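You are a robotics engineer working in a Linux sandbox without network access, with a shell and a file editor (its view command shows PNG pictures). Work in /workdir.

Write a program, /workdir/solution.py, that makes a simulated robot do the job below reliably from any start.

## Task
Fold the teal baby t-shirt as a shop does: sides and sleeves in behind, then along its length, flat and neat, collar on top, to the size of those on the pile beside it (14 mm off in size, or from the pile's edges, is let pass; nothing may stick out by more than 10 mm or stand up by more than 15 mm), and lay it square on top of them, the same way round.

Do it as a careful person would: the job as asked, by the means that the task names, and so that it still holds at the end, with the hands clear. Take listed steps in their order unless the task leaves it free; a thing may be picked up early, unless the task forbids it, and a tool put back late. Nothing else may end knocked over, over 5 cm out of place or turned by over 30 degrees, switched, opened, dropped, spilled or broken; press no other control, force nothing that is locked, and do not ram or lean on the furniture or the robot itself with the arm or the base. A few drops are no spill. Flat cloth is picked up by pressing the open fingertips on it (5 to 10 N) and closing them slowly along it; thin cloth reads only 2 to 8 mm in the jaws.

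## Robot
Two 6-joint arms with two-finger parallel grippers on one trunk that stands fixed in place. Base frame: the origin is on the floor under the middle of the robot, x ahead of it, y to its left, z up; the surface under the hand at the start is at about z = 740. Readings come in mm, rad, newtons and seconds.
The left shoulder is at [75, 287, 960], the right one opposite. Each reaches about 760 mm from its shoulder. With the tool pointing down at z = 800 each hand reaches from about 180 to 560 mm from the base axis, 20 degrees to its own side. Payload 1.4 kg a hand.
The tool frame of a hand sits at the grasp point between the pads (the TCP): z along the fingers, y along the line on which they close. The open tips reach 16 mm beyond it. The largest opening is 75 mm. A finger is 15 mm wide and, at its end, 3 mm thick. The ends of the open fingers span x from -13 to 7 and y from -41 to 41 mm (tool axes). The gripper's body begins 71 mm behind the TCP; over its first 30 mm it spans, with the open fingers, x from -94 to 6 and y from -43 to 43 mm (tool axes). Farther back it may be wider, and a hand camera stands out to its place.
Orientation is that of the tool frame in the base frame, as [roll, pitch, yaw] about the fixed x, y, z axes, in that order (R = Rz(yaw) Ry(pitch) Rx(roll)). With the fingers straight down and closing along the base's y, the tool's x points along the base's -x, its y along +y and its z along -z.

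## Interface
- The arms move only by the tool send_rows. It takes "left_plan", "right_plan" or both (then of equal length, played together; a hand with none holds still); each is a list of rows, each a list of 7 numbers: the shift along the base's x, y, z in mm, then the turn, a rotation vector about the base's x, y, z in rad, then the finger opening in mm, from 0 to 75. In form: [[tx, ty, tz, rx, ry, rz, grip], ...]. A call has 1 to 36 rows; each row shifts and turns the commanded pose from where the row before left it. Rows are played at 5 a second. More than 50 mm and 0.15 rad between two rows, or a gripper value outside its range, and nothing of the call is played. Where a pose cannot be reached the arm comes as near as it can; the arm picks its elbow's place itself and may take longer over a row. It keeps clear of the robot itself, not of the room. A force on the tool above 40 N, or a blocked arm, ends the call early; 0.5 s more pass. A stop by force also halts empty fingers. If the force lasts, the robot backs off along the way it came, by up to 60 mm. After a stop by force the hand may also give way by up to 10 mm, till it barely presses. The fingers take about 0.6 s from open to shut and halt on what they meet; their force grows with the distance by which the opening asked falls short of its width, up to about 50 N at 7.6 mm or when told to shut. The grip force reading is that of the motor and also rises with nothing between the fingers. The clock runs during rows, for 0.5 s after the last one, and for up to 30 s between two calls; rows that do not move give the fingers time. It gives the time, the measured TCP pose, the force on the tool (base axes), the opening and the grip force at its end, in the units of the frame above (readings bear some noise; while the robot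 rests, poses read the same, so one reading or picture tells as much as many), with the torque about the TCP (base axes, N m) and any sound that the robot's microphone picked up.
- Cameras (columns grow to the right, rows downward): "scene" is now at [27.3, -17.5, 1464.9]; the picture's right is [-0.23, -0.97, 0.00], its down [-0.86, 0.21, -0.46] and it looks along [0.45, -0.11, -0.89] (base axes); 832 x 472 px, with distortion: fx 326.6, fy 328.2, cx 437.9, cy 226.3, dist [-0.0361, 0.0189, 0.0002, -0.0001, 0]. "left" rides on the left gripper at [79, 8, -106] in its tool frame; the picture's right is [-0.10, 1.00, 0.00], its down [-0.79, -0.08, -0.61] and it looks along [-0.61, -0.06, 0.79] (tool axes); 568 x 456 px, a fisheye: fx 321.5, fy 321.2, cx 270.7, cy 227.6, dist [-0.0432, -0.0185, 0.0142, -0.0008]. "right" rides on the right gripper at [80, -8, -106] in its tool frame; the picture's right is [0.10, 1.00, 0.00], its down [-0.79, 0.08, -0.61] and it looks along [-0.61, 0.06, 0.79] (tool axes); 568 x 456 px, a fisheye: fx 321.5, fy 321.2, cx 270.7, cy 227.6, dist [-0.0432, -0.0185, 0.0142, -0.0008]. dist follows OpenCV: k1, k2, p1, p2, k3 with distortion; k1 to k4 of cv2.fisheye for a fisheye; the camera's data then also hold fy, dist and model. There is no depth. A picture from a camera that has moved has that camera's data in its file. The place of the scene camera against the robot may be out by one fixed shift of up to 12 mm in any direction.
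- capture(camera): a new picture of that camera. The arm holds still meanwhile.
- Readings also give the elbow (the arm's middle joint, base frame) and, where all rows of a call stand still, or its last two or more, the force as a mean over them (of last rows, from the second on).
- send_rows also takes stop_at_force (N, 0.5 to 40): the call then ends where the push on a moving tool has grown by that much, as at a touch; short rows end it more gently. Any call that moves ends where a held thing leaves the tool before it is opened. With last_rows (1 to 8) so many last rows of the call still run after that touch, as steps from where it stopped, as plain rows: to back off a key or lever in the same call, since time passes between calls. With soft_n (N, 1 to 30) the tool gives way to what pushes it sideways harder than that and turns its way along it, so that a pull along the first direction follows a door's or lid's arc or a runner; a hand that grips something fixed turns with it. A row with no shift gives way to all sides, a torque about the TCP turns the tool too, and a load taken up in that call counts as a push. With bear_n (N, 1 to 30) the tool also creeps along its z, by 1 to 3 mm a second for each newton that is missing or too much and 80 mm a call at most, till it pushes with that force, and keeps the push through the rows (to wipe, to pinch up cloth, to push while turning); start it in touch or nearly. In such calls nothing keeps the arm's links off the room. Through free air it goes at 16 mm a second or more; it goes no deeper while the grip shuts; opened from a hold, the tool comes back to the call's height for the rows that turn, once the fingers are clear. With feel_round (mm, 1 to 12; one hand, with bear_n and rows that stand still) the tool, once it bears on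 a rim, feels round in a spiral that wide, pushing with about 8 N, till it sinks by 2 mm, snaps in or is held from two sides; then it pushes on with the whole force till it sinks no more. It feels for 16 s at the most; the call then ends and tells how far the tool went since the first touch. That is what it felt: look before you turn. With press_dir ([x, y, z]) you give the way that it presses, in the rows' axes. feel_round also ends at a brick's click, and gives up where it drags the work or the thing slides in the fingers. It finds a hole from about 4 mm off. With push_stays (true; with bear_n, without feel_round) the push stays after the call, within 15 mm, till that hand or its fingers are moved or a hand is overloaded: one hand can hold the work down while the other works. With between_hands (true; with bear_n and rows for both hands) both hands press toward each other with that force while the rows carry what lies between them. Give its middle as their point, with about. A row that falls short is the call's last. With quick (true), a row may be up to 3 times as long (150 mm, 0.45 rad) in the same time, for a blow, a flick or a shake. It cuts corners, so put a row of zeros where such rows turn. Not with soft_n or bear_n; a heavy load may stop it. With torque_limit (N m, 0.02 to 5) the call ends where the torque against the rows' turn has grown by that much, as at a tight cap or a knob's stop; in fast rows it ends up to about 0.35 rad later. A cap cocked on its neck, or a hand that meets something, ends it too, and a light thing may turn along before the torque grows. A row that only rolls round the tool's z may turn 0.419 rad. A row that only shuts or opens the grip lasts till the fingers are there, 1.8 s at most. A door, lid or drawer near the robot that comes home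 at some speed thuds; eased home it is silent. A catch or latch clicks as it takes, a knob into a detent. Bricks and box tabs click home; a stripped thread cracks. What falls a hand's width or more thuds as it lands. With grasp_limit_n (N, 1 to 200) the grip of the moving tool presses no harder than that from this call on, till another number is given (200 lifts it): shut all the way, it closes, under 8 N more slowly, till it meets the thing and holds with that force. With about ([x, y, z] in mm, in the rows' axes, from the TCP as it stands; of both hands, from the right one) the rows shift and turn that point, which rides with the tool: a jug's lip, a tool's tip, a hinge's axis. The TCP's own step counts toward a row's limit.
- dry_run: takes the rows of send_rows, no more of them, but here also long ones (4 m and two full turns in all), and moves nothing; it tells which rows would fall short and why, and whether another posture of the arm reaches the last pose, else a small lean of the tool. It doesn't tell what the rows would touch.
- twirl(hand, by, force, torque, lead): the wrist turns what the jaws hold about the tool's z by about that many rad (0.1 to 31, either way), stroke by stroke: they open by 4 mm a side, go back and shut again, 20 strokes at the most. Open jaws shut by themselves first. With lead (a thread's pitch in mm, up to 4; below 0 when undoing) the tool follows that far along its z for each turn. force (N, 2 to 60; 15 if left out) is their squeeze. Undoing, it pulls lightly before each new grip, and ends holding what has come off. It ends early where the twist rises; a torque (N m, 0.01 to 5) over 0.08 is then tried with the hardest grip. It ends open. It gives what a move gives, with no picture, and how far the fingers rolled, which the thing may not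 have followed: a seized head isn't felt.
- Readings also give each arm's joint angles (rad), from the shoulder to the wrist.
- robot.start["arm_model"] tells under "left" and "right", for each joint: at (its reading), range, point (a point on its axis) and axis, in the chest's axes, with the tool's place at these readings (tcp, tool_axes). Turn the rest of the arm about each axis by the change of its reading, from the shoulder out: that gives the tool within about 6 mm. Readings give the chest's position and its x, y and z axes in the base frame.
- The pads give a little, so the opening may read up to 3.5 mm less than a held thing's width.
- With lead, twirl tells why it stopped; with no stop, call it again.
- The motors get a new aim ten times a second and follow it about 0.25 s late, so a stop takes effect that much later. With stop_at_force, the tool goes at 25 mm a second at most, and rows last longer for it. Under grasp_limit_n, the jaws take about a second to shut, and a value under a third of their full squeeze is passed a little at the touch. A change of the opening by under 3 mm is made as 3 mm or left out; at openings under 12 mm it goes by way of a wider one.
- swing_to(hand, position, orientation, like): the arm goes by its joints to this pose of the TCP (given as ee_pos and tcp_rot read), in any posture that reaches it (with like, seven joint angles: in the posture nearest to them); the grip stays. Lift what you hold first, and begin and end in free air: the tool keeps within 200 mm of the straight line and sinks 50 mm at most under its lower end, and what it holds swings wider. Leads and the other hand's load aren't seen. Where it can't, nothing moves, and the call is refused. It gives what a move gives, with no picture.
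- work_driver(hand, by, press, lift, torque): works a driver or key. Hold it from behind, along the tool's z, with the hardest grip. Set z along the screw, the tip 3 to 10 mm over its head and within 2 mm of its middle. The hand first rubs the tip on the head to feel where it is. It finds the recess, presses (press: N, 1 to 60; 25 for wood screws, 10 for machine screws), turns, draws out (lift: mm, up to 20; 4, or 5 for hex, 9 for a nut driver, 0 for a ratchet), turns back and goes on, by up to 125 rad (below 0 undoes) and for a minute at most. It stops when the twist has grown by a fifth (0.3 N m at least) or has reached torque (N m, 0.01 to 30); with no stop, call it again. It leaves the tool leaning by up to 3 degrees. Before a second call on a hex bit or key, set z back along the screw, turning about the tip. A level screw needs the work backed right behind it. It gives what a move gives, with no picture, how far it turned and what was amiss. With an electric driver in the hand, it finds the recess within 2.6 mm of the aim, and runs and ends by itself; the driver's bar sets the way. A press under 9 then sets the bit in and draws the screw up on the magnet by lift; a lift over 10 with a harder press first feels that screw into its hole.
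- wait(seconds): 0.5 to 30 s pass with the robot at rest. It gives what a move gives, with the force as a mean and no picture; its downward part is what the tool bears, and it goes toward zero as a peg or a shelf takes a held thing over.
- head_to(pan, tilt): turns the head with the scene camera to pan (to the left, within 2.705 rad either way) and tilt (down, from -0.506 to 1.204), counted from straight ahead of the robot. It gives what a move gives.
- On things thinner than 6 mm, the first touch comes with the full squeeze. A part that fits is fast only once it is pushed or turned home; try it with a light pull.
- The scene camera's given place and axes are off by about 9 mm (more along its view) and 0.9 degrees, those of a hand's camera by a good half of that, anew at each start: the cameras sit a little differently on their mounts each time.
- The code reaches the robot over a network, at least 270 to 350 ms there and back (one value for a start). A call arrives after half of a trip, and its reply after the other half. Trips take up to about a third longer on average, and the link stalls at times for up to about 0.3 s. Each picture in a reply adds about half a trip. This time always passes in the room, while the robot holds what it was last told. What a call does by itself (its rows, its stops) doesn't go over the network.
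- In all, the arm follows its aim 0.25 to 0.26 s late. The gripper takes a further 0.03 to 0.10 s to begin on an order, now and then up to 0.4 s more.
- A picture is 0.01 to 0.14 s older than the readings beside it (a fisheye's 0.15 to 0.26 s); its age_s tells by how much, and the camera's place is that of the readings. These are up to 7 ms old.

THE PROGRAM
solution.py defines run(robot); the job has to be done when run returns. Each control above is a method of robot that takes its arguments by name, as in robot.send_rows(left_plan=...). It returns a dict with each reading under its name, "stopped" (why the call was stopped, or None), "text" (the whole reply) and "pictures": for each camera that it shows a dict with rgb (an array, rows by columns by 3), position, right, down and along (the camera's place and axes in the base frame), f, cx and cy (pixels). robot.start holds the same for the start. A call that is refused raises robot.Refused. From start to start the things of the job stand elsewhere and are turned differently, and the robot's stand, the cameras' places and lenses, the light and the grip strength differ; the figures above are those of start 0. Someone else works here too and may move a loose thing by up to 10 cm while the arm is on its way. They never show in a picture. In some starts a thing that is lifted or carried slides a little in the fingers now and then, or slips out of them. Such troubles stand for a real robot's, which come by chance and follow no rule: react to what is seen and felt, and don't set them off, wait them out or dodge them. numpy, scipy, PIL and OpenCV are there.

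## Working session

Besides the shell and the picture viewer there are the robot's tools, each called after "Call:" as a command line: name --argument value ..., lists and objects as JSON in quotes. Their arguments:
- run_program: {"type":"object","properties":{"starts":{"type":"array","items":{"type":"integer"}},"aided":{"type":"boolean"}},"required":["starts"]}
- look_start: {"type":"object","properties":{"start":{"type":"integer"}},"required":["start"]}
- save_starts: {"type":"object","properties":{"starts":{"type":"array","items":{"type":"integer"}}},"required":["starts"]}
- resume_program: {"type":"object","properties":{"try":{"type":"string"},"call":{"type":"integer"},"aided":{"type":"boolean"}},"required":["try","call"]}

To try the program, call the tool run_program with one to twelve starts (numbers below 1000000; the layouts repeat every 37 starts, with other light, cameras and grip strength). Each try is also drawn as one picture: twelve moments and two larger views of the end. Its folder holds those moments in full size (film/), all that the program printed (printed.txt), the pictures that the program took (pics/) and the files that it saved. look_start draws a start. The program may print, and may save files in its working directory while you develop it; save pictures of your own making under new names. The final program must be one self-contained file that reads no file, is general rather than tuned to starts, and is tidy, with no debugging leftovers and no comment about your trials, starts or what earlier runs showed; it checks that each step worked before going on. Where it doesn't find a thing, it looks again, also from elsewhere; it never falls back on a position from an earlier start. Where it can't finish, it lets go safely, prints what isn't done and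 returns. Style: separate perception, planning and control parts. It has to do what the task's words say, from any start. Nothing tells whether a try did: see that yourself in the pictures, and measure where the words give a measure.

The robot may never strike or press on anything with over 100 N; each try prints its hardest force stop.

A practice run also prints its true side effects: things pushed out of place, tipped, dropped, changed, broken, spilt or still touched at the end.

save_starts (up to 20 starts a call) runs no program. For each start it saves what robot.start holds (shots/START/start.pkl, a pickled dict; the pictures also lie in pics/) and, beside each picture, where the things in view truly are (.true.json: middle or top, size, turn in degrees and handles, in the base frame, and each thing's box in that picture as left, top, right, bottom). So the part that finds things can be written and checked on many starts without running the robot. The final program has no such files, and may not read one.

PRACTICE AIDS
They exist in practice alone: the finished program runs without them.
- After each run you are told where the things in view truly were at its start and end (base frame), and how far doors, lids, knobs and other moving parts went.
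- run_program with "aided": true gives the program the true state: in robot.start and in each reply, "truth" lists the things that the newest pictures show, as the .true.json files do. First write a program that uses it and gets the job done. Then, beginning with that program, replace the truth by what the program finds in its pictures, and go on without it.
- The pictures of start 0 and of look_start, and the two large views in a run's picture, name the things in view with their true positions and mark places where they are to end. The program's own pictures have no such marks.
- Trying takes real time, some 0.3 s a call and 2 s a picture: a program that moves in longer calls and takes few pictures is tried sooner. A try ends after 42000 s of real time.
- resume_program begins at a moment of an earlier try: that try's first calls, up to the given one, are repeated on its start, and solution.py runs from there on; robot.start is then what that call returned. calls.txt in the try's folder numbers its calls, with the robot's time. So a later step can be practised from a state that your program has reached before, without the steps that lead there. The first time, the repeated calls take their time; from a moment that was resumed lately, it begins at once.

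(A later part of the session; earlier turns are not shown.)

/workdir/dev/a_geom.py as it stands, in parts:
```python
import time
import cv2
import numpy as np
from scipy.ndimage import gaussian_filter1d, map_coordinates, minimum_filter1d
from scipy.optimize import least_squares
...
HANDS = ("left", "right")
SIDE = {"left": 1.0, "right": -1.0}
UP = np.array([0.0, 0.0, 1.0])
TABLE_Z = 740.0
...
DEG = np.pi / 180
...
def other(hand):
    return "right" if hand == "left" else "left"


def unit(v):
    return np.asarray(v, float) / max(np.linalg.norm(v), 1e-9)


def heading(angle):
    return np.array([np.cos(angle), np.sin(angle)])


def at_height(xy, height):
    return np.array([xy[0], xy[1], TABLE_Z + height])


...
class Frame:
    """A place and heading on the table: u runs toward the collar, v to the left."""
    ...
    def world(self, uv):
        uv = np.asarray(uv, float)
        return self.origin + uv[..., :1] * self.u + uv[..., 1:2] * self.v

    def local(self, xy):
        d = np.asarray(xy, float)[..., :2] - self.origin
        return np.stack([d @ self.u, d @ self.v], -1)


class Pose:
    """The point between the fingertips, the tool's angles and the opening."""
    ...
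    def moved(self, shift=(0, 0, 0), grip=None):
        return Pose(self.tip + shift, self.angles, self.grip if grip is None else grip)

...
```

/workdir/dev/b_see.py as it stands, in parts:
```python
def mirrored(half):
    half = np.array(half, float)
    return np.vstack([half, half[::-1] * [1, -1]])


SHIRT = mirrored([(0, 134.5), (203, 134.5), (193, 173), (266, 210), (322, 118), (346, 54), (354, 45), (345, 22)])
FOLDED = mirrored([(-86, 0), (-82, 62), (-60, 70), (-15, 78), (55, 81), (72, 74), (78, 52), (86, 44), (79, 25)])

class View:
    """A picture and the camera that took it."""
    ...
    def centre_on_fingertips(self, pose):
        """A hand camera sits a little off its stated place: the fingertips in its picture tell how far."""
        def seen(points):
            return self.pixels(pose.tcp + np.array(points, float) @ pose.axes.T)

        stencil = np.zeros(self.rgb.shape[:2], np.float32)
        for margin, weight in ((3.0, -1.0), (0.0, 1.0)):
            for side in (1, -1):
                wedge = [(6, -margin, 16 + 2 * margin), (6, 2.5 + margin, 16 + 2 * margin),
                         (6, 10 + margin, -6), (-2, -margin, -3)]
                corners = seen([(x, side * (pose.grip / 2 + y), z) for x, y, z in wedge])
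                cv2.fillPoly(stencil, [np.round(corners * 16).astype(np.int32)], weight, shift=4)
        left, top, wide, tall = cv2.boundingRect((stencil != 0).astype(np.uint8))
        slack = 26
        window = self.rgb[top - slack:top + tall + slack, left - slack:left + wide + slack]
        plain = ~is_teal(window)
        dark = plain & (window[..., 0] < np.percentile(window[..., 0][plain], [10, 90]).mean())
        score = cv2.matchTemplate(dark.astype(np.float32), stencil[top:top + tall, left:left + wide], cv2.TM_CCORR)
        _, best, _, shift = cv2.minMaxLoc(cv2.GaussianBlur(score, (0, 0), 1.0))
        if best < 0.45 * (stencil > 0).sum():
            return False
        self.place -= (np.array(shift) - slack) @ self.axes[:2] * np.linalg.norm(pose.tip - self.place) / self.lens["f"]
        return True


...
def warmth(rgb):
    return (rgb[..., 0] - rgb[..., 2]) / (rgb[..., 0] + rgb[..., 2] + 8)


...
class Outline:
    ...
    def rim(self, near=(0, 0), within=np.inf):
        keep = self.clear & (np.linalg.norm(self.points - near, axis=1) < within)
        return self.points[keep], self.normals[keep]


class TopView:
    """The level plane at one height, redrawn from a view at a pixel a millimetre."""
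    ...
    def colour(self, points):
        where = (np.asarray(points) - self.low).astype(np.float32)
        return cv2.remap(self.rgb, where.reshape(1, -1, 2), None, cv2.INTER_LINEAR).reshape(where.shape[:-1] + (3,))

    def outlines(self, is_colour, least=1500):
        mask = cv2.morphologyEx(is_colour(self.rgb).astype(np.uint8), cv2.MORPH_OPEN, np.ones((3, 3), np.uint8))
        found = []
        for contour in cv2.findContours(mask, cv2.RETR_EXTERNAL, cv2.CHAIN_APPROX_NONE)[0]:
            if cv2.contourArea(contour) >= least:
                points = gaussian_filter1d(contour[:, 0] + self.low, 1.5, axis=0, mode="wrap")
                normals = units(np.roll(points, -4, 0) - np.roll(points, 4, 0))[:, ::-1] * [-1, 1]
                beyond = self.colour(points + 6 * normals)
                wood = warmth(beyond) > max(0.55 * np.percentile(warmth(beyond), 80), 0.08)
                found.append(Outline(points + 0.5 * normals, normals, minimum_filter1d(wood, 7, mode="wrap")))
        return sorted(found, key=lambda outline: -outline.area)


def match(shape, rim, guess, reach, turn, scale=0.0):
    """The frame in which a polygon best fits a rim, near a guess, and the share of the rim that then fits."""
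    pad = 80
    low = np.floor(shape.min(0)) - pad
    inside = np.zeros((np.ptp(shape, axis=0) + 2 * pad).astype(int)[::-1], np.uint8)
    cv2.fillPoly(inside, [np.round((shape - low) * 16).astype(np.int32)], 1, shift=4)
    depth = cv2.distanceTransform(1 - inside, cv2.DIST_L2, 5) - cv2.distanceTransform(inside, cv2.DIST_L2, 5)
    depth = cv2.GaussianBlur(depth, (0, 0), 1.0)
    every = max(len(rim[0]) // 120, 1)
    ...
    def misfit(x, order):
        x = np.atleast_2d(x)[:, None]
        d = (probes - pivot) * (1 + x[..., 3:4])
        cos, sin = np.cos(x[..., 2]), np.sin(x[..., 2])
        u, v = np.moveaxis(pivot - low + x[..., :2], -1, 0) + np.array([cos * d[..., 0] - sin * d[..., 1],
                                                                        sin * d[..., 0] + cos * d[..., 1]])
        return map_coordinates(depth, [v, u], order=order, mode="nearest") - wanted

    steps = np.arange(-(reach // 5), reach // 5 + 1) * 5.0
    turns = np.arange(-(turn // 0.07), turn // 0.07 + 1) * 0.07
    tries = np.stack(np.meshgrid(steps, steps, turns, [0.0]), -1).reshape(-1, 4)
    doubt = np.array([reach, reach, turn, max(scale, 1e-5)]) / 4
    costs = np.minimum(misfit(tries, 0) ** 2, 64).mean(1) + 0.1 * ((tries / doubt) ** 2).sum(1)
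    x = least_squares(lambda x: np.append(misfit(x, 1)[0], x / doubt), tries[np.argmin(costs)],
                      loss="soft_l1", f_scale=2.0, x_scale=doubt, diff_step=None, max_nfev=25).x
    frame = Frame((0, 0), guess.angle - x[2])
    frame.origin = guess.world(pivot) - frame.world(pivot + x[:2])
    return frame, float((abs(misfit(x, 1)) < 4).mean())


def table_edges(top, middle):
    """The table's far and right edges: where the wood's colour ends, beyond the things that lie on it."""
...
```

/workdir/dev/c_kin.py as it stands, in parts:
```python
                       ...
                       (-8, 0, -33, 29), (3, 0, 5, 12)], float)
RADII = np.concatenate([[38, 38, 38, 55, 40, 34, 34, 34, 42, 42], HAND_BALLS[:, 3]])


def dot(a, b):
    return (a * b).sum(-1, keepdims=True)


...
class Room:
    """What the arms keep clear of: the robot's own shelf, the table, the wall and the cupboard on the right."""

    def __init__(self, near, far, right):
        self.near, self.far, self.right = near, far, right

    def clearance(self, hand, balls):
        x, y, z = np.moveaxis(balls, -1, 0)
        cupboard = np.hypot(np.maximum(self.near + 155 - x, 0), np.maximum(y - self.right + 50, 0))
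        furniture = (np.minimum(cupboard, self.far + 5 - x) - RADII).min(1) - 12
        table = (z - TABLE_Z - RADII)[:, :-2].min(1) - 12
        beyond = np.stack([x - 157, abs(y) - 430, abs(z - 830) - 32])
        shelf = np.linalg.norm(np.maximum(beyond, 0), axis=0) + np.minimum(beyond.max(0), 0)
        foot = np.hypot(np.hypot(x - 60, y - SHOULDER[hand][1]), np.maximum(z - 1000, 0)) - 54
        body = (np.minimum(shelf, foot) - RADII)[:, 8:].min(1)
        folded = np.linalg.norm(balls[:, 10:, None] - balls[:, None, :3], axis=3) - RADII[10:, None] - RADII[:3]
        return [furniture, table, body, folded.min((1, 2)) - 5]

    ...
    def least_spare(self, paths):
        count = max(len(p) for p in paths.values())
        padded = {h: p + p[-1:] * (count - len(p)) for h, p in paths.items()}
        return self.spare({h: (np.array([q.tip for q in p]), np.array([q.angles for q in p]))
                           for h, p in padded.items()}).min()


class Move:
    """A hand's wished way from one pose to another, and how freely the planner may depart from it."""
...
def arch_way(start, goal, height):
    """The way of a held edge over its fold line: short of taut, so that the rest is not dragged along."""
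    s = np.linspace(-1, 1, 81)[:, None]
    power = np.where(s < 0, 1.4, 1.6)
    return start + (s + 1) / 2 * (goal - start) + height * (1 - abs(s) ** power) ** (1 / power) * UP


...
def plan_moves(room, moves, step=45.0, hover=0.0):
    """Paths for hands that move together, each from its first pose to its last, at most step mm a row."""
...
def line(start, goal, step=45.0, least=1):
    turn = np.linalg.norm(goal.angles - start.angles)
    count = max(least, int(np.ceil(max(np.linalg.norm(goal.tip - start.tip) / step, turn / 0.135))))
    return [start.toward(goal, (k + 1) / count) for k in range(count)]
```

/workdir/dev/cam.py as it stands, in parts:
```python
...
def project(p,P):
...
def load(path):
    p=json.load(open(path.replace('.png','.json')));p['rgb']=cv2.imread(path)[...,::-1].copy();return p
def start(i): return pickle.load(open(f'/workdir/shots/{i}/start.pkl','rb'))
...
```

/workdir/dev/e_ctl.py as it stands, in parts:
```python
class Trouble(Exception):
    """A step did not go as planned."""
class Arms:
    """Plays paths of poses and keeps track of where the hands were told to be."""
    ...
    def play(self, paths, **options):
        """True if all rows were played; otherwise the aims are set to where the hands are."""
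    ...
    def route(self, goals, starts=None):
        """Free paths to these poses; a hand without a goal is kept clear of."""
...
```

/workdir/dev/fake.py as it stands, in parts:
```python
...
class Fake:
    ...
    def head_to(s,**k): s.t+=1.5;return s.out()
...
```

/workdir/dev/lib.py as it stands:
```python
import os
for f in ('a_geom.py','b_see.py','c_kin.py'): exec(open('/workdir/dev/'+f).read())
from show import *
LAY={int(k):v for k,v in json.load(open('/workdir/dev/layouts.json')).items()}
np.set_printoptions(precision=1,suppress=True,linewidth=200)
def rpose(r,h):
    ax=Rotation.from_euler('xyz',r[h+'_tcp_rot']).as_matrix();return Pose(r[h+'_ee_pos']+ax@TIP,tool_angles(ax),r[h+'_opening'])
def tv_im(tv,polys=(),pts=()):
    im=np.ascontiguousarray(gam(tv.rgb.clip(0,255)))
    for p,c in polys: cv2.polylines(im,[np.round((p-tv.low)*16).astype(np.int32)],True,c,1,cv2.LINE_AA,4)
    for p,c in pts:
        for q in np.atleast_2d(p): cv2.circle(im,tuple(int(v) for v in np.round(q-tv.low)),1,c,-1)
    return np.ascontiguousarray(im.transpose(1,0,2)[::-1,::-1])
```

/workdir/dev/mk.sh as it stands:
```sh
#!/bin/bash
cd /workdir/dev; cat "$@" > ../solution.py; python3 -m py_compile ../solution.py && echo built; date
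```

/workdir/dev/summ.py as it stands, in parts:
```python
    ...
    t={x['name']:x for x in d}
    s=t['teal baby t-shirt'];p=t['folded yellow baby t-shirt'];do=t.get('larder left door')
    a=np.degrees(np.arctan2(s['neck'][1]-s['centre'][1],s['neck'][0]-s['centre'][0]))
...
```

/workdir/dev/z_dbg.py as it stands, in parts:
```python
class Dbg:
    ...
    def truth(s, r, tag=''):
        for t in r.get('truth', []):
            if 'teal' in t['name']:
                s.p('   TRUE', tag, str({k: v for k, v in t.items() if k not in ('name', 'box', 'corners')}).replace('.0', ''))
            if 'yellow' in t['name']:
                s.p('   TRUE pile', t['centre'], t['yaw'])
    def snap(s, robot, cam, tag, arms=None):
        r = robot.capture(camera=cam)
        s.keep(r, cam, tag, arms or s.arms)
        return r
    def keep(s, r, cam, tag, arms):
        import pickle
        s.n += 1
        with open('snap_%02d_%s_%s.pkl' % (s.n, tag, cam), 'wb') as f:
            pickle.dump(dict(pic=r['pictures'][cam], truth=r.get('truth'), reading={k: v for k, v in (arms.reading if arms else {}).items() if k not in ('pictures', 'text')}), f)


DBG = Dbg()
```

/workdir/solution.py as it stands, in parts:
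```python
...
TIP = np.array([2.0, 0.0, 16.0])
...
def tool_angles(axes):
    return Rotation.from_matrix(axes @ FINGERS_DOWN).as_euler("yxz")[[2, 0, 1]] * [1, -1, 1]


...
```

View /workdir/dev/m.png

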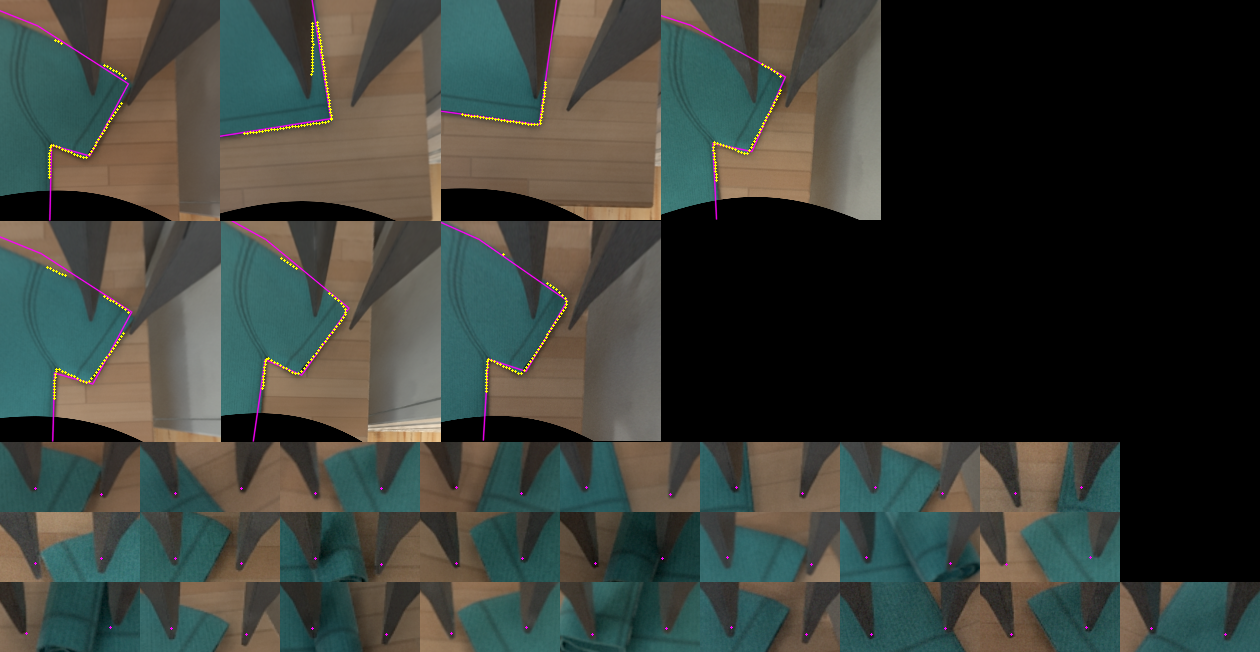

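```bash
cd /workdir/dev; python3 - <<'E'
s=open('b_see.py').read()
s=s.replace('''wedge = [(6, -margin, 16 + 2 * margin), (6, 2.5 + margin, 16 + 2 * margin),
                         (6, 10 + margin, -6), (-2, -margin, -3)]''','''wedge = [(6, -margin, 11 + 2 * margin), (6, 2.5 + margin, 11 + 2 * margin),
                         (6, 10 + margin, -11), (-2, -margin, -8)]''')
s=s.replace('''                wood = warmth(beyond) > max(0.55 * np.percentile(warmth(beyond), 80), 0.08)
''','''                wood = ((warmth(beyond) > max(0.55 * np.percentile(warmth(beyond), 80), 0.08))
                        & (beyond[:, 0] > 0.5 * np.percentile(beyond[:, 0], 80)))
''')
s=s.replace('''    return frame, float((abs(misfit(x, 1)) < 4).mean())''','''    return Fit(frame, float((abs(misfit(x, 1)) < 4).mean()), 1 + x[3])''')
s=s.replace('''def match(shape''','''Fit = namedtuple("Fit", "frame share scale")


def match(shape''').replace(', diff_step=None','')
s=s.replace('''FOLDED = ''','''STRIP = mirrored([(0, 80), (336, 81.5), (346, 54), (354, 45), (345, 22)])
FOLDED = ''')
open('b_see.py','w').write(s)
s=open('a_geom.py').read()
s=s.replace('import time\n','import time\nfrom collections import namedtuple\n\n')
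open('a_geom.py','w').write(s)
s=open('c_kin.py').read()
s=s.replace('[38, 38, 38, 55, 40, 34, 34, 34, 42, 42]','[38, 38, 38, 57, 44, 36, 34, 34, 42, 42]')
s=s.replace('''    def __init__(self, near, far, right):
        self.near, self.far, self.right = near, far, right
''','''    def __init__(self, far, right):
        self.far, self.right = far, right
''')
s=s.replace('''        cupboard = np.hypot(np.maximum(self.near + 155 - x, 0), np.maximum(y - self.right + 50, 0))
        furniture = (np.minimum(cupboard, self.far + 5 - x) - RADII).min(1) - 12
''','''        cupboard = np.hypot(np.maximum(self.far - 355 - x, 0), np.maximum(y - self.right + 62, 0))
        furniture = (np.minimum(cupboard - FORK, self.far - x) - RADII).min(1) - 12
''')
s=s.replace('''

def dot(''','''FORK = np.array([0, 0, 5, 0, 12, 12] + [0] * (len(RADII) - 6))


def dot(''',1)
open('c_kin.py','w').write(s)
E
cat > x_exp.py <<'E'


PARK = {"left": Pose([265, 420, 965], [30 * DEG, 0, 0], 40), "right": Pose([205, -235, 975], [0, 4 * DEG, 0], 40)}
AREA = (100, -420), (880, 650)
PILE_TOP = 40.0
WORLD = Frame((0, 0), 0)


def must(ok):
    if not ok:
        raise Trouble('stopped')


def reflect(point, a, b):
    along = unit(np.subtract(b, a))
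    d = np.subtract(point, a)
    return a + 2 * (d @ along) * along - d


def fold_way(here, flat, goal, arch):
    way = arch_way(flat, goal, arch)
    return np.vstack([here, way[np.argmin(np.linalg.norm(way - here, axis=1)) + 3:]])


def closing_line(angles):
    return heading(angles[0] + np.pi / 2)


class Grab:
    def __init__(self, spot, inward, opening, yaw, lean=0.0):
        self.spot, self.opening = np.array(spot, float), opening
        self.angles = np.array([yaw, lean, 0.0])
        self.sense = np.sign(closing_line(self.angles) @ inward)

    @property
    def inward(self):
        return np.append(self.sense * closing_line(self.angles), 0)


class Job:
    def __init__(self, robot):
        self.robot, self.arms = robot, Arms(robot)
        self.bias = {h: np.zeros(3) for h in HANDS}
        self.aligned = set()
        self.lift = 0.0

    def at(self, hand, xy, height):
        return at_height(xy, height) + self.bias[hand]

    def scene(self, tag):
        r = DBG.snap(self.robot, 'scene', tag, self.arms); DBG.truth(r, tag)
        view = View(r['pictures']['scene'])
        view.place[2] += self.lift
        return view

    def shirt(self, tag, height=3):
        return TopView(self.scene(tag), *AREA, height).outlines(is_teal)[0]

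    def survey(self):
        self.robot.head_to(pan=0.2, tilt=1.05)
        self.arms.room = Room(900, -600)
        must(self.arms.play(self.arms.route(PARK)))
        view = self.scene('start')
        shirt = TopView(view, *AREA, 3).outlines(is_teal)[0]
        fit = match(SHIRT, shirt.rim(), Frame(shirt.centre - [178, 0], 0), 30, 0.6, 0.2)
        self.lift = (fit.scale - 1) * (view.place[2] - TABLE_Z)
        view.place[2] += self.lift
        top = TopView(view, *AREA, 3)
        shirt = top.outlines(is_teal)[0]
        self.F = match(SHIRT, shirt.rim(), Frame(shirt.centre - 178 * fit.frame.u, fit.frame.angle), 20, 0.1).frame
        self.edges = np.array(table_edges(top, shirt.centre))
        self.arms.room = Room(*self.edges)
        self.find_pile(view)
        DBG.p('lift', self.lift, 'F', self.F.origin, self.F.angle / DEG, 'edges', self.edges, 'pile', self.P.origin, self.P.angle / DEG)

    def find_pile(self, view):
        pile = TopView(view, *AREA, PILE_TOP - 8).outlines(is_yellow)[0]
        self.P = match(FOLDED, (pile.points, pile.normals), Frame(pile.centre, 0), 10, 0.8).frame

    def align(self, hand, shape, frame, spot, colour=is_teal, height=3):
        r = DBG.snap(self.robot, hand, 'hover', self.arms)
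        view, pose = View(r['pictures'][hand]), self.arms.pose(hand)
        ok = view.centre_on_fingertips(pose)
        top = TopView(view, pose.tip[:2] - 140, pose.tip[:2] + 140, height + self.bias[hand][2])
        seen = top.outlines(colour)[0]
        if colour is is_yellow:
            seen.clear[:] = top.colour(seen.points + 6 * seen.normals)[:, 0] > 0.55 * np.median(top.colour(seen.points - 6 * seen.normals)[:, 0])
        fit = match(shape, seen.rim(pose.tip[:2], 105), Frame(frame.origin + self.bias[hand][:2], frame.angle), 50, 0.15, 0.1)
        self.bias[hand][:2] = fit.frame.world(frame.local(spot)) - spot
        DBG.p('   align', hand, ok, self.bias[hand], 'turn', (fit.frame.angle - frame.angle) / DEG, 'share', round(fit.share * 100), 'scale', round(fit.scale * 100))
        if not self.aligned:
            self.bias[other(hand)] = self.bias[hand].copy()
            self.arms.room = Room(*(self.edges + self.bias[hand][:2]))
        self.aligned.add(hand)

    def open_pose(self, hand, grab, height):
        return Pose(self.at(hand, grab.spot, height) - grab.inward * (grab.opening / 2 + 1.5), grab.angles, grab.opening)

    def take(self, grabs, shape, frame, thick=3, park=()):
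        arms = self.arms
        way = arms.route({**{h: self.open_pose(h, g, thick + 42) for h, g in grabs.items()}, **{h: PARK[h] for h in park}})
        for h, g in grabs.items():
            way[h] += [self.open_pose(h, g, thick + 20)] * 2
        must(arms.play(way))
        for h, g in grabs.items():
            self.align(h, shape, frame, g.spot, height=min(thick, 8))
        far = max(np.linalg.norm(self.open_pose(h, g, thick + 20).tip - arms.aim[h].tip) for h, g in grabs.items())
        paths = {}
        for h, g in grabs.items():
            p = self.open_pose(h, g, 3)
            paths[h] = ([self.open_pose(h, g, thick + 18)] * 2 if far > 12 else []) + [self.open_pose(h, g, thick + 9), p] + [p] * 4
        must(arms.play(paths, bear_n=6, press_dir=[0, 0, -1]))
        for h in grabs:
            DBG.snap(self.robot, h, 'press')
        for h, g in grabs.items():
            p = arms.aim[h]
            paths[h] = [p.moved(g.inward * (p.grip / 2 * s * .8 + .3 * k), p.grip * (1 - s)) for k, s in enumerate((.2, .4, .6, .8, 1, 1))]
        must(arms.play(paths, bear_n=6, press_dir=[0, 0, -1]))
        for h in grabs:
            z = arms.pose(h).tip[2]
            arms.aim[h].tip[2] = z - 4.5
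            self.bias[h][2] = z - TABLE_Z - 1
            DBG.snap(self.robot, h, 'shut')

    def let_go(self, grabs, opening=22, tag='over'):
        out = {}
        for h, g in grabs.items():
            DBG.snap(self.robot, h, tag)
            Q = self.arms.aim[h]
            d = np.append(g.sense * closing_line(Q.angles), 0)
            k = opening / 22
            out[h] = [Q.moved(d * 1, 12 * k), Q.moved(d * 4 * k, opening), Q.moved(d * 10 * k + 3 * UP, opening), Q.moved(d * 14 * k + 15 * UP, opening), Q.moved(d * 4 * k + 45 * UP, opening)]
        way = self.arms.route({h: PARK[h] for h in grabs}, {h: out[h][-1] for h in grabs})
        must(self.arms.play({h: out[h] + way[h] for h in grabs}))

    def cuff_move(self, hand, F, grab=None):
        k, v = SIDE[hand], V
        uv = np.array([v['cu'], k * (173 + (v['cu'] - 193) * .507 - 18)])
        end = reflect(uv, np.array([0, k * v['hemv']]), np.array([336, k * v['shv']]))
        slant = np.arctan2(v['shv'] - v['hemv'], 336)
        first = grab.angles if grab else np.array([F.angle + k * 22 * DEG, 0, 0])
        flat, goal = self.at(hand, F.world(uv), 0), self.at(hand, F.world(end), 17)
        here = self.arms.aim[hand].tip if grab else flat
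        last = [2 * F.angle - first[0] + 2 * k * slant, 0, k * 18 * DEG]
        move = Move(Pose(here, first, 0), Pose(goal, last, 0), 0, (0, 0, 0) if grab else (.22, .4, 0), (.12, .4, .3),
                    way=fold_way(here, flat, goal, .45 * np.linalg.norm(uv - end)))
        path = plan_moves(self.arms.room, {hand: move}, 32, 0 if grab else 45)[hand]
        spare = self.arms.room.least_spare({hand: path})
        DBG.p('cuff', hand, 'spare', spare, np.round(path[0].angles / DEG), np.round(path[-1].angles / DEG))
        return path, Grab(F.world(uv), -k * F.v, 31, *path[0].angles[:2]), spare

    def sides(self):
        arms, F = self.arms, self.F
        grabs = {'left': self.cuff_move('left', F)[1]}
        self.take(grabs, SHIRT, F)
        for left in (0, 25, 50, 75):
            if self.cuff_move('right', Frame(F.origin + [0, left], F.angle))[2] > 2:
                break
        if left:
            p = arms.aim['left']; q = p.moved([0, left + 4, 22])
            must(arms.play({'left': [p.moved([0, 0, 12])] + line(p.moved([0, 0, 12]), q, 15)}))
            F = match(SHIRT, self.shirt('left').rim(), Frame(F.origin + [0, left], F.angle), 30, .2).frame
        grabs['right'] = self.cuff_move('right', F)[1]
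        self.take({'right': grabs['right']}, SHIRT, F)
        ahead = 228 - (F.origin[0] + self.bias['left'][0]) + 70 * abs(np.sin(F.angle))
        if ahead > 8:
            paths = {}
            for h in HANDS:
                p = arms.aim[h]; p = p.moved([0, 0, max(self.at(h, (0, 0), 12)[2] - p.tip[2], 0)])
                paths[h] = [p] + line(p, p.moved([ahead + 5, 0, 0]), 15)
            must(arms.play(paths))
            F = match(SHIRT, self.shirt('ahead').rim(), Frame(F.origin + [ahead, 0], F.angle), 30, .2).frame
        for h in ('right', 'left'):
            must(arms.play({h: self.cuff_move(h, F, grabs[h])[0][1:]}))
            self.scene('held')
            self.let_go({h: grabs[h]})
            seen = self.shirt('folded', 5)
            half = np.vstack([SHIRT[SHIRT[:, 1] > 0], STRIP[STRIP[:, 1] < 0]]) if h == 'right' else STRIP
            G = match(half, seen.rim(), F, 30, .2).frame
            DBG.p('drift', F.local(G.origin), F.local(G.world([350, 0])), 'widths', self.widths(seen, G))
            F = G
        self.F = F
        return seen

    def widths(self, seen, F):
        uv = F.local(seen.points)
        return np.array([[(k * uv[abs(uv[:, 0] - u) < 8, 1]).max(initial=0) for u in (16, 100, 180, 250, 320)] for k in (1, -1)])

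    def length(self, seen):
        arms, F = self.arms, self.F
        w = self.widths(seen, F)[:, 0]
        uv = {h: np.array([20, SIDE[h] * (w[i] - V['hin'])]) for i, h in enumerate(HANDS)}
        wish = {h: np.array([F.angle - SIDE[h] * 90 * DEG, 30 * DEG, 0]) for h in HANDS}
        moves = {h: Move(Pose(self.at(h, F.world(uv[h] - [18, 0]), 0), wish[h], 35), Pose(self.at(h, F.world(uv[h] - [18, 0]), 45), wish[h], 35), 0, (.2, .15, 0), (.2, .15, 0)) for h in HANDS}
        paths = plan_moves(arms.room, moves)
        DBG.p('hem spare', arms.room.least_spare(paths), [np.round(p[0].angles / DEG) for p in paths.values()])
        grabs = {h: Grab(F.world(uv[h]), F.u, 35, *paths[h][0].angles[:2]) for h in HANDS}
        self.take(grabs, seen.points, WORLD, 8)
        back = max(np.mean([arms.aim[h].tip[0] for h in HANDS]) - 240, 0)
        moves = {}
        for h in HANDS:
            p = arms.aim[h]; q = p.tip + np.append(-back * F.u, 125)
            moves[h] = Move(p, Pose(q, wish[h], 0), 0, (0, 0, 0), (.15, .2, .3), way=[p.tip, p.tip + [0, 0, 25], q])
        paths = plan_moves(arms.room, moves, 30); DBG.spare(arms.room, paths)
        must(arms.play({h: p[1:] + p[-1:] for h, p in paths.items()}))
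        seen = self.shirt('drawn', 5)
        guess = Frame(F.origin - (back + 65) * F.u, F.angle)
        G = match(STRIP, seen.rim(guess.world([354, 0]), 170), guess, 50, .15).frame
        DBG.p('drawn', back, F.local(G.origin), (G.angle - F.angle) / DEG)
        F = self.F = G
        for h in HANDS:
            p = arms.aim[h]
            flat, goal = self.at(h, F.world(uv[h]), 0), self.at(h, F.world([V['hem'] - 20, uv[h][1]]), 22)
            last = [F.angle - SIDE[h] * 90 * DEG, 30 * DEG, -grabs[h].sense * 10 * DEG]
            moves[h] = Move(p, Pose(goal, last, 0), 0, (0, 0, 0), (.15, .2, .4), way=fold_way(p.tip, flat, goal, 137))
        paths = plan_moves(arms.room, moves, 32); DBG.p('length spare', arms.room.least_spare(paths), [np.round(p[-1].angles / DEG) for p in paths.values()])
        must(arms.play({h: p[1:] for h, p in paths.items()}))
        self.scene('hemheld')
        self.let_go(grabs, 26)

    def packet(self, tag, angle, height):
        view = self.scene(tag)
        seen = TopView(view, *AREA, height).outlines(is_teal)[0]
        (x, y), _, a = cv2.minAreaRect(seen.points.astype(np.float32))
        K = Frame((x, y), angle + (a * DEG - angle + np.pi / 4) % (np.pi / 2) - np.pi / 4)
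        size = np.ptp(K.local(seen.points), axis=0)
        DBG.p('packet', K.origin, K.angle / DEG, size)
        return view, seen, K, size

    def carry(self):
        arms, h = self.arms, 'left'
        view, seen, K, size = self.packet('packet', self.F.angle, 12)
        self.find_pile(view); P = self.P
        deep = V['deep']
        if V['hold'] == 'side':
            reach, d0, yaw0, m, yaw1, width = size[1] / 2 - deep, -K.v, K.angle, -P.v, P.angle, size[1]
        else:
            reach, d0, yaw0, m, yaw1, width = size[0] / 2 - deep - 6, -K.u, K.angle - np.pi / 2, P.u, P.angle + np.pi / 2, size[0]
        hang = reach + width / 2
        spot, end = K.origin - d0 * reach, P.origin + m * reach
        sense = np.sign(closing_line([yaw0]) @ d0)
        move = Move(Pose(self.at(h, spot - d0 * 22, 0), [yaw0, 0, 0], 0), Pose(self.at(h, spot, 50), [yaw0, 0, 0], 0), 0, (.1, .4, 0), (.1, .4, .3))
        first = plan_moves(arms.room, {h: move})[h][0].angles
        grab = Grab(spot, d0, deep + 18, *first[:2])

        def lay():
            foot = end - m * (hang + 6)
            a = np.linspace(0, np.pi / 2, 30)[:, None]
            way = self.at(h, foot, PILE_TOP + 16) + np.sin(a) ** 1.15 * np.append(m, 0) * (hang + 6) + np.cos(a) ** 1.15 * UP * (hang - 4)
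            yaw = yaw1 + first[0] - yaw0
            move = Move(Pose(way[0], [yaw, first[1] * V['keep'], -sense * 10 * DEG], 0), Pose(way[-1], [yaw, first[1] * V['keep'], -sense * V['tilt'] * DEG], 0), 0, (.06, .25, .4), (.06, .25, .5), way=way)
            path = plan_moves(arms.room, {h: move}, 22)[h]
            DBG.p('lay spare', arms.room.least_spare({h: path}), np.round(first / DEG), np.round(path[0].angles / DEG), np.round(path[-1].angles / DEG))
            return path

        keep = self.bias[h].copy()
        last = lay()[-1]
        look = Pose(last.tip + [0, 0, 15], last.angles * [1, 1, .5], 44)
        way = arms.route({h: look.moved([0, 0, 30]), 'right': Pose([235, -40, 900], [40 * DEG, 35 * DEG, 0], 75)})
        way[h] += [look] * 2
        must(arms.play(way))
        self.align(h, FOLDED, P, end, is_yellow, PILE_TOP - 8)
        path = lay()
        self.bias[h] = keep
        must(arms.play({h: [look.moved([0, 0, 30])], 'right': [arms.aim['right']]}))
        self.take({h: grab}, seen.points, WORLD, 28, park=['right'])
        p = arms.aim[h]
        a = np.linspace(0, np.pi / 2, 20)[:, None]
        way = p.tip + (1 - np.cos(a)) * np.append(d0, 0) * hang * .5 + np.sin(a) * UP * (path[0].tip[2] + 12 - p.tip[2])
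        up = plan_moves(arms.room, {h: Move(p, Pose(way[-1], p.angles, 0), 0, (0, 0, 0), (.2, .3, .3), way=way)}, 30)[h]
        must(arms.play({h: up[1:]}))
        self.scene('hang'); DBG.snap(self.robot, 'left', 'hang')
        over = plan_moves(arms.room, {h: Move(up[-1], path[0].moved([0, 0, 12]), roam=20)}, 30)[h]; DBG.spare(arms.room, {h: over})
        must(arms.play({h: over[1:] + path[:1], 'right': arms.route({'right': Pose([240, -60, 900], [35 * DEG, 35 * DEG, 0], 75)}, None)['right']}))
        self.scene('above'); DBG.snap(self.robot, 'right', 'above')
        n = len(path) // 2
        must(arms.play({h: path[1:n + 1]}))
        DBG.snap(self.robot, 'right', 'half')
        must(arms.play({h: path[n + 1:]}))
        DBG.snap(self.robot, 'right', 'laid')
        self.let_go({h: grab}, 34)
        DBG.snap(self.robot, 'right', 'end')
        view, seen, K, size = self.packet('end', P.angle, PILE_TOP + 12)
        DBG.p('RESULT', P.local(K.origin), (K.angle - P.angle) / DEG, size)


V = dict(cu=228, hemv=68, shv=83, hin=17, hem=344, hold='side', deep=26, keep=1, tilt=25)
VAR = {(453, -36): {}, (460, -61): dict(deep=36), (462, -11): dict(cu=215), (456, -61): dict(hold='end', keep=0)}


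def run(robot):
    t = {x['name']: x for x in robot.start['truth']}
    c = np.array(t['teal baby t-shirt']['centre'][:2])
    V.update(VAR.get(min(LAYOUTS, key=lambda i: np.linalg.norm(c - LAYOUTS[i])), {})); DBG.p(V)
    job = Job(robot)
    job.survey()
    job.length(job.sides())
    job.carry()
E
python3 - <<'E'
import json
L=json.load(open('/workdir/dev/layouts.json'))
open('/workdir/dev/z_lay.py','w').write('\n\nLAYOUTS = '+str({int(k):[int(x) for x in v['centre']] for k,v in L.items()})+'\n')
s=open('/workdir/dev/x_exp.py').read()
a=s.index('VAR = ');b=s.index('\n',a)
s=s[:a]+"""VAR = {0: {}, 14: dict(deep=36), 13: dict(cu=215, tilt=40), 12: dict(hemv=72, shv=82), 2: dict(deep=20), 30: dict(hemv=64, shv=85),
       3: dict(hold='end', keep=0), 7: dict(hold='end', keep=0, deep=20, cu=215), 11: dict(hold='end', keep=0, deep=36), 24: dict(hold='end', keep=0, hemv=72, shv=82),
       17: dict(hold='end', keep=0, tilt=40, hem=336), 1: dict(hold='end', keep=0, hemv=64, shv=85)}"""+s[b:]
open('/workdir/dev/x_exp.py','w').write(s)
E
./mk.sh a_geom.py b_see.py c_kin.py e_ctl.py z_dbg.py z_lay.py x_exp.py
```

```text
built
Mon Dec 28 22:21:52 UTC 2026
```

```bash
cd /workdir/dev; cat > fake.py <<'E'
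"""Kinematic stand-in with crude cloth and pictures: checks row limits, reach, and that the program runs through."""
from lib import *
import sys
Rot=Rotation
class Refused(Exception): pass
def cloud(shape):
    lo=shape.min(0);m=np.zeros((np.ptp(shape,axis=0)+2).astype(int)[::-1],np.uint8);cv2.fillPoly(m,[np.round(shape-lo).astype(np.int32)],1)
    return np.argwhere(m)[:,::-1]+lo
class Fake:
    Refused=Refused
    def __init__(s,i):
        s.start=start(i);s.l=l=LAY[i]
        s.start['truth']=json.load(open(f'/workdir/shots/{i}/pics/000_scene.true.json'))['things']
        s.r=dict(s.start); s.t=0
        s.p={h:np.array(s.r[h+'_ee_pos']) for h in HANDS};s.R={h:Rot.from_euler('xyz',s.r[h+'_tcp_rot']) for h in s.p};s.g={h:75 for h in s.p}
        s.c=Frame(l['hem'],l['ang']).world(cloud(SHIRT));s.y=Frame(l['pile'],l['pang']).world(cloud(FOLDED));s.hold={};s.z=3;s.folds=0;s.worst=(99,)
        s.room=Room(l['pivot'][0]+337,l['pivot'][1]+75);s.calls=0;s.hook=None
    def tip(s,h): return s.p[h]+s.R[h].as_matrix()@TIP
    def out(s):
        r=dict(s.r);r['time_s']=s.t;r['text']='';r['stopped']=None;s.calls+=1
        for h in s.p: r[h+'_ee_pos']=s.p[h].copy();r[h+'_tcp_rot']=s.R[h].as_euler('xyz');r[h+'_opening']=max(s.g[h],3.5 if h in s.hold else 0);r[h+'_force']=[0,0,0]
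        if s.hook: s.hook(s)
        return r
    def cloth(s,was):
        for h in HANDS:
            t=s.tip(h)
            if s.g[h]<1 and h not in s.hold and t[2]<800 and np.linalg.norm(s.c-t[:2],axis=1).min()<10: s.hold[h]=dict(at=t[:2].copy(),high=False,yaw=tool_angles(s.R[h].as_matrix())[0])
        for h,k in s.hold.items(): k['high']|=s.tip(h)[2]>785
        low=[h for h,k in s.hold.items() if not k['high'] and np.linalg.norm(s.tip(h)[:2]-was[h][:2])>.5 and abs(s.tip(h)[2]-was[h][2])<6]
        if low and s.folds!=2:
            d=np.mean([s.tip(h)[:2]-was[h][:2] for h in low],0);s.c+=d
            for k in s.hold.values(): k['at']+=d
        if s.folds==2 and len(s.hold)==2:
            t=np.mean([s.tip(h) for h in HANDS],0);a=np.mean([k['at'] for k in s.hold.values()],0);u=unit(s.c.mean(0)-a);H=t[2]-740
            d=(a-t[:2])@u+H*H/260
            if d>0 and H<128: 
                s.c-=d*u
                for k in s.hold.values(): k['at']-=d*u
        done=[h for h in s.hold if s.g[h]>8]
        if done:
            a=np.mean([s.hold[h]['at'] for h in done],0);b=np.mean([s.tip(h)[:2] for h in done],0)
            if s.hold[done[0]]['high']:
                if s.folds<3:
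                    n=unit(b-a);d=(s.c-(a+b)/2)@n+3.5;s.c=s.c-2*np.minimum(d,0)[:,None]*n+(d<0)[:,None]*7*n*np.minimum(-d/15,1)[:,None]
                else:
                    n=closing_line([s.hold[done[0]]['yaw']]);e=s.c-a;e-=2*(e@n)[:,None]*n
                    s.c=Frame(b,tool_angles(s.R[done[0]].as_matrix())[0]-s.hold[done[0]]['yaw']).world(e);s.z=52
                s.folds+=1
            for h in done: del s.hold[h]
    def send_rows(s,left_plan=None,right_plan=None,**k):
        q=3 if k.get('quick') else 1
        if left_plan and right_plan: assert len(left_plan)==len(right_plan)
        n=len(left_plan or right_plan);assert 1<=n<=36
        for j in range(n):
            was={h:s.tip(h) for h in HANDS}
            for h,pl in(('left',left_plan),('right',right_plan)):
                if pl is None: continue
                r=pl[j];assert np.linalg.norm(r[:3])<=50*q and np.linalg.norm(r[3:6])<=.15*q and 0<=r[6]<=75,(h,r)
                s.p[h]=s.p[h]+r[:3];s.R[h]=Rot.from_rotvec(r[3:6])*s.R[h];s.g[h]=r[6]
            s.cloth(was)
            a=s.room.spare({h:(s.tip(h)[None],tool_angles(s.R[h].as_matrix())[None]) for h in HANDS})[:,0]
            names=[h[0]+m for h in HANDS for m in('Reach','Furn','Table','Body','Fold')]+['AA','AA','HH']
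            s.worst=min(s.worst,(round(a.min()),names[a.argmin()],round(s.t),j))
        s.t+=n*.2+.85;return s.out()
    def head_to(s,**k): s.t+=1.5;return s.out()
    def wait(s,seconds): s.t+=seconds;return s.out()
    def capture(s,camera):
        s.t+=.4;p=dict(s.start['pictures'][camera]);p['dist']=np.zeros(5)
        if camera=='scene':
            a=np.array([np.cos(.2)*np.cos(1.05),np.sin(.2)*np.cos(1.05),-np.sin(1.05)]);r=np.array([np.sin(.2),-np.cos(.2),0]);p.update(along=a,right=r,down=np.cross(a,r),position=np.array([28,0,1465.]))
        else:
            R=s.R[camera].as_matrix();k=SIDE[camera]
            p.update(position=s.p[camera]+R@[79,8*k,-106],right=R@[-.1*k,.995,0],down=R@[-.79,-.08*k,-.61],along=R@[-.61,-.06*k,.79])
        H,W=p['rgb'].shape[:2];u,v=np.meshgrid((np.arange(W)-p['cx'])/p['f'],(np.arange(H)-p['cy'])/p['fy'])
        if camera!='scene': r=np.hypot(u,v)+1e-9;u,v=u*np.tan(r)/r,v*np.tan(r)/r
        d=p['along']+u[...,None]*p['right']+v[...,None]*p['down'];im=np.full((H,W,3),120,np.uint8)
        def hit(z): return p['position'][:2]+d[...,:2]*((740+z-p['position'][2])/np.minimum(d[...,2],-1e-3))[...,None]
        x=hit(0);im[(x[...,0]<s.room.far)&(x[...,1]>s.room.right)&(x[...,1]<s.room.right+750)]=(135,100,72)
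        for pts,z,c in((s.y,32,(140,118,48)),(s.c,s.z,(30,80,80))):
            m=np.zeros((1400,1400),np.uint8);q=np.round(pts+[0,500]).astype(int).clip(0,1399);m[q[:,1],q[:,0]]=1;m=cv2.morphologyEx(m,cv2.MORPH_CLOSE,np.ones((3,3),np.uint8))
            im[cv2.remap(m,(hit(z)+[0,500]).astype(np.float32),None,cv2.INTER_NEAREST)>0]=c
        if camera=='scene': im[hit(122)[...,0]<157]=35
        else:
            for k in(1,-1): cv2.fillPoly(im,[np.round(project(p,s.p[camera]+np.array([(x,k*(s.g[camera]/2+y),z) for x,y,z in[(6,0,11),(6,2.5,11),(6,25,-55),(-8,0,-50)]])@R.T)).astype(np.int32)],(50,50,50))
        p['rgb']=im
        return dict(pictures={camera:p},truth=s.start['truth'],stopped=None,text='')
if __name__=='__main__':
    for i in sys.argv[1:]:
        os.makedirs('/tmp/fk/'+i,exist_ok=True);os.chdir('/tmp/fk/'+i);os.system('rm -f snap*')
        g={};exec(compile(open('/workdir/solution.py').read(),'/workdir/solution.py','exec'),g);f=Fake(int(i));t0=time.process_time();g['run'](f)
        P=Frame(f.l['pile'],f.l['pang']);q=P.local(f.c)
        print(i,'t %.0f cpu %.0f'%(f.t,time.process_time()-t0),'worst',f.worst,'box',q.min(0).round(),q.max(0).round(),flush=True)
E
python3 fake.py 0 3; grep -v "^ t\|TRUE" /tmp/fk/0/log.txt
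```

```text
{'cu': 228, 'hemv': 68, 'shv': 83, 'hin': 17, 'hem': 344, 'hold': 'side', 'deep': 26, 'keep': 1, 'tilt': 25}
lift 4.0 F [272.2 -34. ] -0.9 edges [ 729 -299] pile [492.2 308.4] -7.3
cuff left spare 7.9 [21. -2.  0.] [-18.  29.  12.]
   align left True [-2.8 -0.5  0. ] turn 0.1 share 100 scale 101
cuff right spare 9.2 [-22.  -6.   0.] [ 17.  18. -13.]
cuff right spare 9.2 [-22.  -6.   0.] [ 17.  18. -13.]
   align right True [-2.3 -1.2  0. ] turn 0.2 share 100 scale 101
cuff right spare 7.7 [-22.  -6.   0.] [ 15.  17. -13.]
drift [0.4 1.2] [350.3  -2.1] widths [[132.8 133.9 134.9 206.6 134.8]
 [ 74.6  77.5  80.3  82.5  85. ]]
cuff left spare 8.4 [21. -2.  0.] [-19.  28.  10.]
drift [ 0.  -0.8] [350.    0.5] widths [[72.5 76.3 80.  83.5 85.9]
 [73.8 77.1 80.2 82.7 85.4]]
hem spare 16.1 [array([-91.,  30.,   0.]), array([89., 30.,  0.])]
   align left True [-1.   9.1  2. ] turn 0.1 share 100 scale 103
   align right True [ -2.2 -11.    2. ] turn -0.2 share 100 scale 104
drawn 47.4 [-92.   -3.2] 0.6
length spare 8.0 [array([-91.,  30.,  -9.]), array([89., 30., 10.])]
   route spare -4 lReach 0/20
packet [436.  -37.5] -1.0 [185.5 170.1]
lay spare 7.8 [-1.  0.  0.] [-7.  5. 14.] [-7. -1. 24.]
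   align left True [-11.4   0.7   8.5] turn -1.5 share 93 scale 100
lay spare 8.0 [-1.  0.  0.] [-7.  3. 12.] [-7. -1. 24.]
   align left True [-4.4  1.9  8.5] turn 0.4 share 100 scale 108
   route spare -4 lReach 18/19Traceback (most recent call last):
  File "/workdir/dev/fake.py", line 90, in <module>
    g={};exec(compile(open('/workdir/solution.py').read(),'/workdir/solution.py','exec'),g);f=Fake(int(i));t0=time.process_time();g['run'](f)
                                                                                                                                  ~~~~~~~~^^^
  File "/workdir/solution.py", line 810, in run
    job.carry()
    ~~~~~~~~~^^
  File "/workdir/solution.py", line 791, in carry
    self.let_go({h: grab}, 34)
    ~~~~~~~~~~~^^^^^^^^^^^^^^^
  File "/workdir/solution.py", line 644, in let_go
    must(self.arms.play({h: out[h] + way[h] for h in grabs}))
         ~~~~~~~~~~~~~~^^^^^^^^^^^^^^^^^^^^^^^^^^^^^^^^^^^^^
  File "/workdir/solution.py", line 447, in play
    self.reading = self.robot.send_rows(**{h + "_plan": r[first:first + 36] for h, r in rows.items()}, **options)
                   ~~~~~~~~~~~~~~~~~~~~^^^^^^^^^^^^^^^^^^^^^^^^^^^^^^^^^^^^^^^^^^^^^^^^^^^^^^^^^^^^^^^^^^^^^^^^^^
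  File "/workdir/dev/fake.py", line 60, in send_rows
    s.cloth(was)
    ~~~~~~~^^^^^
  File "/workdir/dev/fake.py", line 46, in cloth
    n=closing_line([s.hold[done[0]]['yaw']]);e=s.c-a;e-=2*(e@n)[:,None]*n
      ^^^^^^^^^^^^
NameError: name 'closing_line' is not defined
```

```bash
cd /workdir/dev; python3 - <<'E'
s=open('x_exp.py').read()
s=s.replace('''def closing_line(angles):
    return heading(angles[0] + np.pi / 2)


''','')
s=s.replace("self.align(h, shape, frame, g.spot, height=min(thick, 8))","self.align(h, shape, frame, g.spot, height=3 if thick < 20 else 7)")
open('x_exp.py','w').write(s)
s=open('a_geom.py').read()
s=s.replace('''def at_height''','''def closing_line(angles):
    return heading(angles[0] + np.pi / 2)


def at_height''')
open('a_geom.py','w').write(s)
s=open('fake.py').read()
s=s.replace("""r[h+'_ee_pos']=s.p[h].copy();""","""r[h+'_ee_pos']=s.p[h]+[0,0,max(742-s.tip(h)[2],0)];""")
s=s.replace("""        s.t+=n*.2+.85;return""","""        if k.get('bear_n'):
            for h,pl in(('left',left_plan),('right',right_plan)):
                if pl: s.p[h][2]+=737.5-s.tip(h)[2]
        s.t+=n*.2+.85;return""")
open('fake.py','w').write(s)
E
./mk.sh a_geom.py b_see.py c_kin.py e_ctl.py z_dbg.py z_lay.py x_exp.py; (python3 fake.py 0 14 13 12 2 30 & python3 fake.py 3 7 11 24 17 1; wait) 2>&1 | tail -30; for i in 1 30; do echo == $i; grep -v "^ t\|TRUE\|align" /tmp/fk/$i/log.txt; done
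```

```text
built
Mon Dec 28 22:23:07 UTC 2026
0 t 94 cpu 7 worst (-2, 'lReach', 57, 3) box [-94. -81.] [94. 91.]
3 t 99 cpu 8 worst (-26, 'lReach', 94, 4) box [-98. -83.] [91. 91.]
14 t 94 cpu 7 worst (5, 'lReach', 34, 3) box [-93. -80.] [96. 93.]
7 t 98 cpu 8 worst (-39, 'lReach', 94, 3) box [-97. -84.] [91. 88.]
13 t 94 cpu 7 worst (-8, 'lReach', 56, 3) box [-90. -82.] [99. 90.]
11 t 100 cpu 7 worst (-8, 'lReach', 68, 25) box [-99. -81.] [90. 93.]
12 t 93 cpu 7 worst (-10, 'rReach', 56, 3) box [-91. -81.] [98. 90.]
24 t 101 cpu 7 worst (-14, 'lReach', 97, 3) box [-99. -86.] [91. 85.]
2 t 96 cpu 6 worst (0, 'lReach', 59, 3) box [-89. -83.] [98. 91.]
17 t 104 cpu 7 worst (-21, 'lReach', 98, 4) box [-100.  -82.] [93. 92.]
30 t 95 cpu 7 worst (-6, 'lReach', 64, 7) box [-94. -84.] [96. 92.]
1 t 99 cpu 8 worst (-22, 'lReach', 95, 4) box [-98. -86.] [91. 93.]
== 1
{'cu': 228, 'hemv': 64, 'shv': 85, 'hin': 17, 'hem': 344, 'hold': 'end', 'deep': 26, 'keep': 0, 'tilt': 25}
lift 3.6 F [195.8  34.4] 0.8 edges [ 678 -199] pile [380.3 390.9] -25.9
cuff left spare 8.3 [23. -3.  0.] [-15.   6.  13.]
cuff right spare 13.2 [-20.  19.   0.] [ 16.  17. -11.]
cuff right spare 13.2 [-20.  19.   0.] [ 16.  17. -11.]
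cuff right spare 3.6 [-20.  19.   0.] [15. 22. -9.]
   route spare 2 rReach 0/13
drift [-1.   1.4] [348.9  -2.1] widths [[133.6 134.3 135.  208.7 133.3]
 [ 68.4  73.7  79.   83.3  87.5]]
cuff left spare 8.0 [23. -3.  0.] [-16.  12.  13.]
   route spare 2 lReach 0/14
drift [  0.3 -10.4] [350.    3.4] widths [[77.6 80.1 82.3 84.5 87.3]
 [59.  68.6 76.1 83.1 90. ]]
hem spare 8.0 [array([-88.,  30.,   0.]), array([92., 30.,  0.])]
drawn 11.8 [-69.5  13.8] -2.6
length spare 7.9 [array([-90.,  30., -10.]), array([90., 30., 10.])]
   route spare 3 rReach 0/20
packet [423.1  34.3] 1.8 [185.7 176. ]
lay spare 8.8 [-88.  10.   0.] [64.  0. 10.] [64.  0. 25.]
lay spare 9.7 [-88.  10.   0.] [64.  0. 10.] [64.  0. 25.]
   route spare -4 lReach 23/24
   route spare -22 lReach 0/8
packet [378.2 395.9] -26.2 [189.6 179.1]
RESULT [-4.1  3.6] -0.3 [189.6 179.1]
== 30
{'cu': 228, 'hemv': 64, 'shv': 85, 'hin': 17, 'hem': 344, 'hold': 'side', 'deep': 26, 'keep': 1, 'tilt': 25}
lift 4.2 F [342.3  51.8] -4.1 edges [ 779 -199] pile [551.5 412.1] -4.9
cuff left spare 12.8 [18. 14.  0.] [-20.  30.  14.]
cuff right spare 6.7 [-26.  12.   0.] [11. 39. -4.]
cuff right spare 6.7 [-26.  12.   0.] [11. 39. -4.]
cuff right spare 4.7 [-26.  12.   0.] [11. 41. -5.]
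drift [-0.4  1.7] [349.6  -3. ] widths [[133.6 133.6 135.1 207.4 136.7]
 [ 72.   75.7  79.9  83.2  85.8]]
cuff left spare 8.1 [18. 14.  0.] [-21.  30.  14.]
drift [ 0.  -1.4] [350.    1.4] widths [[69.9 75.9 79.9 83.3 87.7]
 [70.7 75.1 79.9 83.8 86.9]]
hem spare 10.7 [array([-94.,  30.,   0.]), array([86., 30.,  0.])]
drawn 116.0 [-172.9   -4.5] 0.8
length spare 12.3 [array([-94.,  30., -10.]), array([86., 30., 10.])]
packet [423.4  43.3] -4.0 [186.8 174.6]
lay spare 8.2 [-4.  0.  0.] [-5. 15. 28.] [-5.  2. 25.]
   route spare -6 lReach 8/9
lay spare 7.9 [-4.  0.  0.] [-5. 14. 27.] [-5.  1. 25.]
   route spare -6 lReach 0/9
   route spare -1 lReach 0/9
packet [552.5 415.8] -4.5 [190.  176.8]
RESULT [0.7 3.8] 0.4 [190.  176.8]
```

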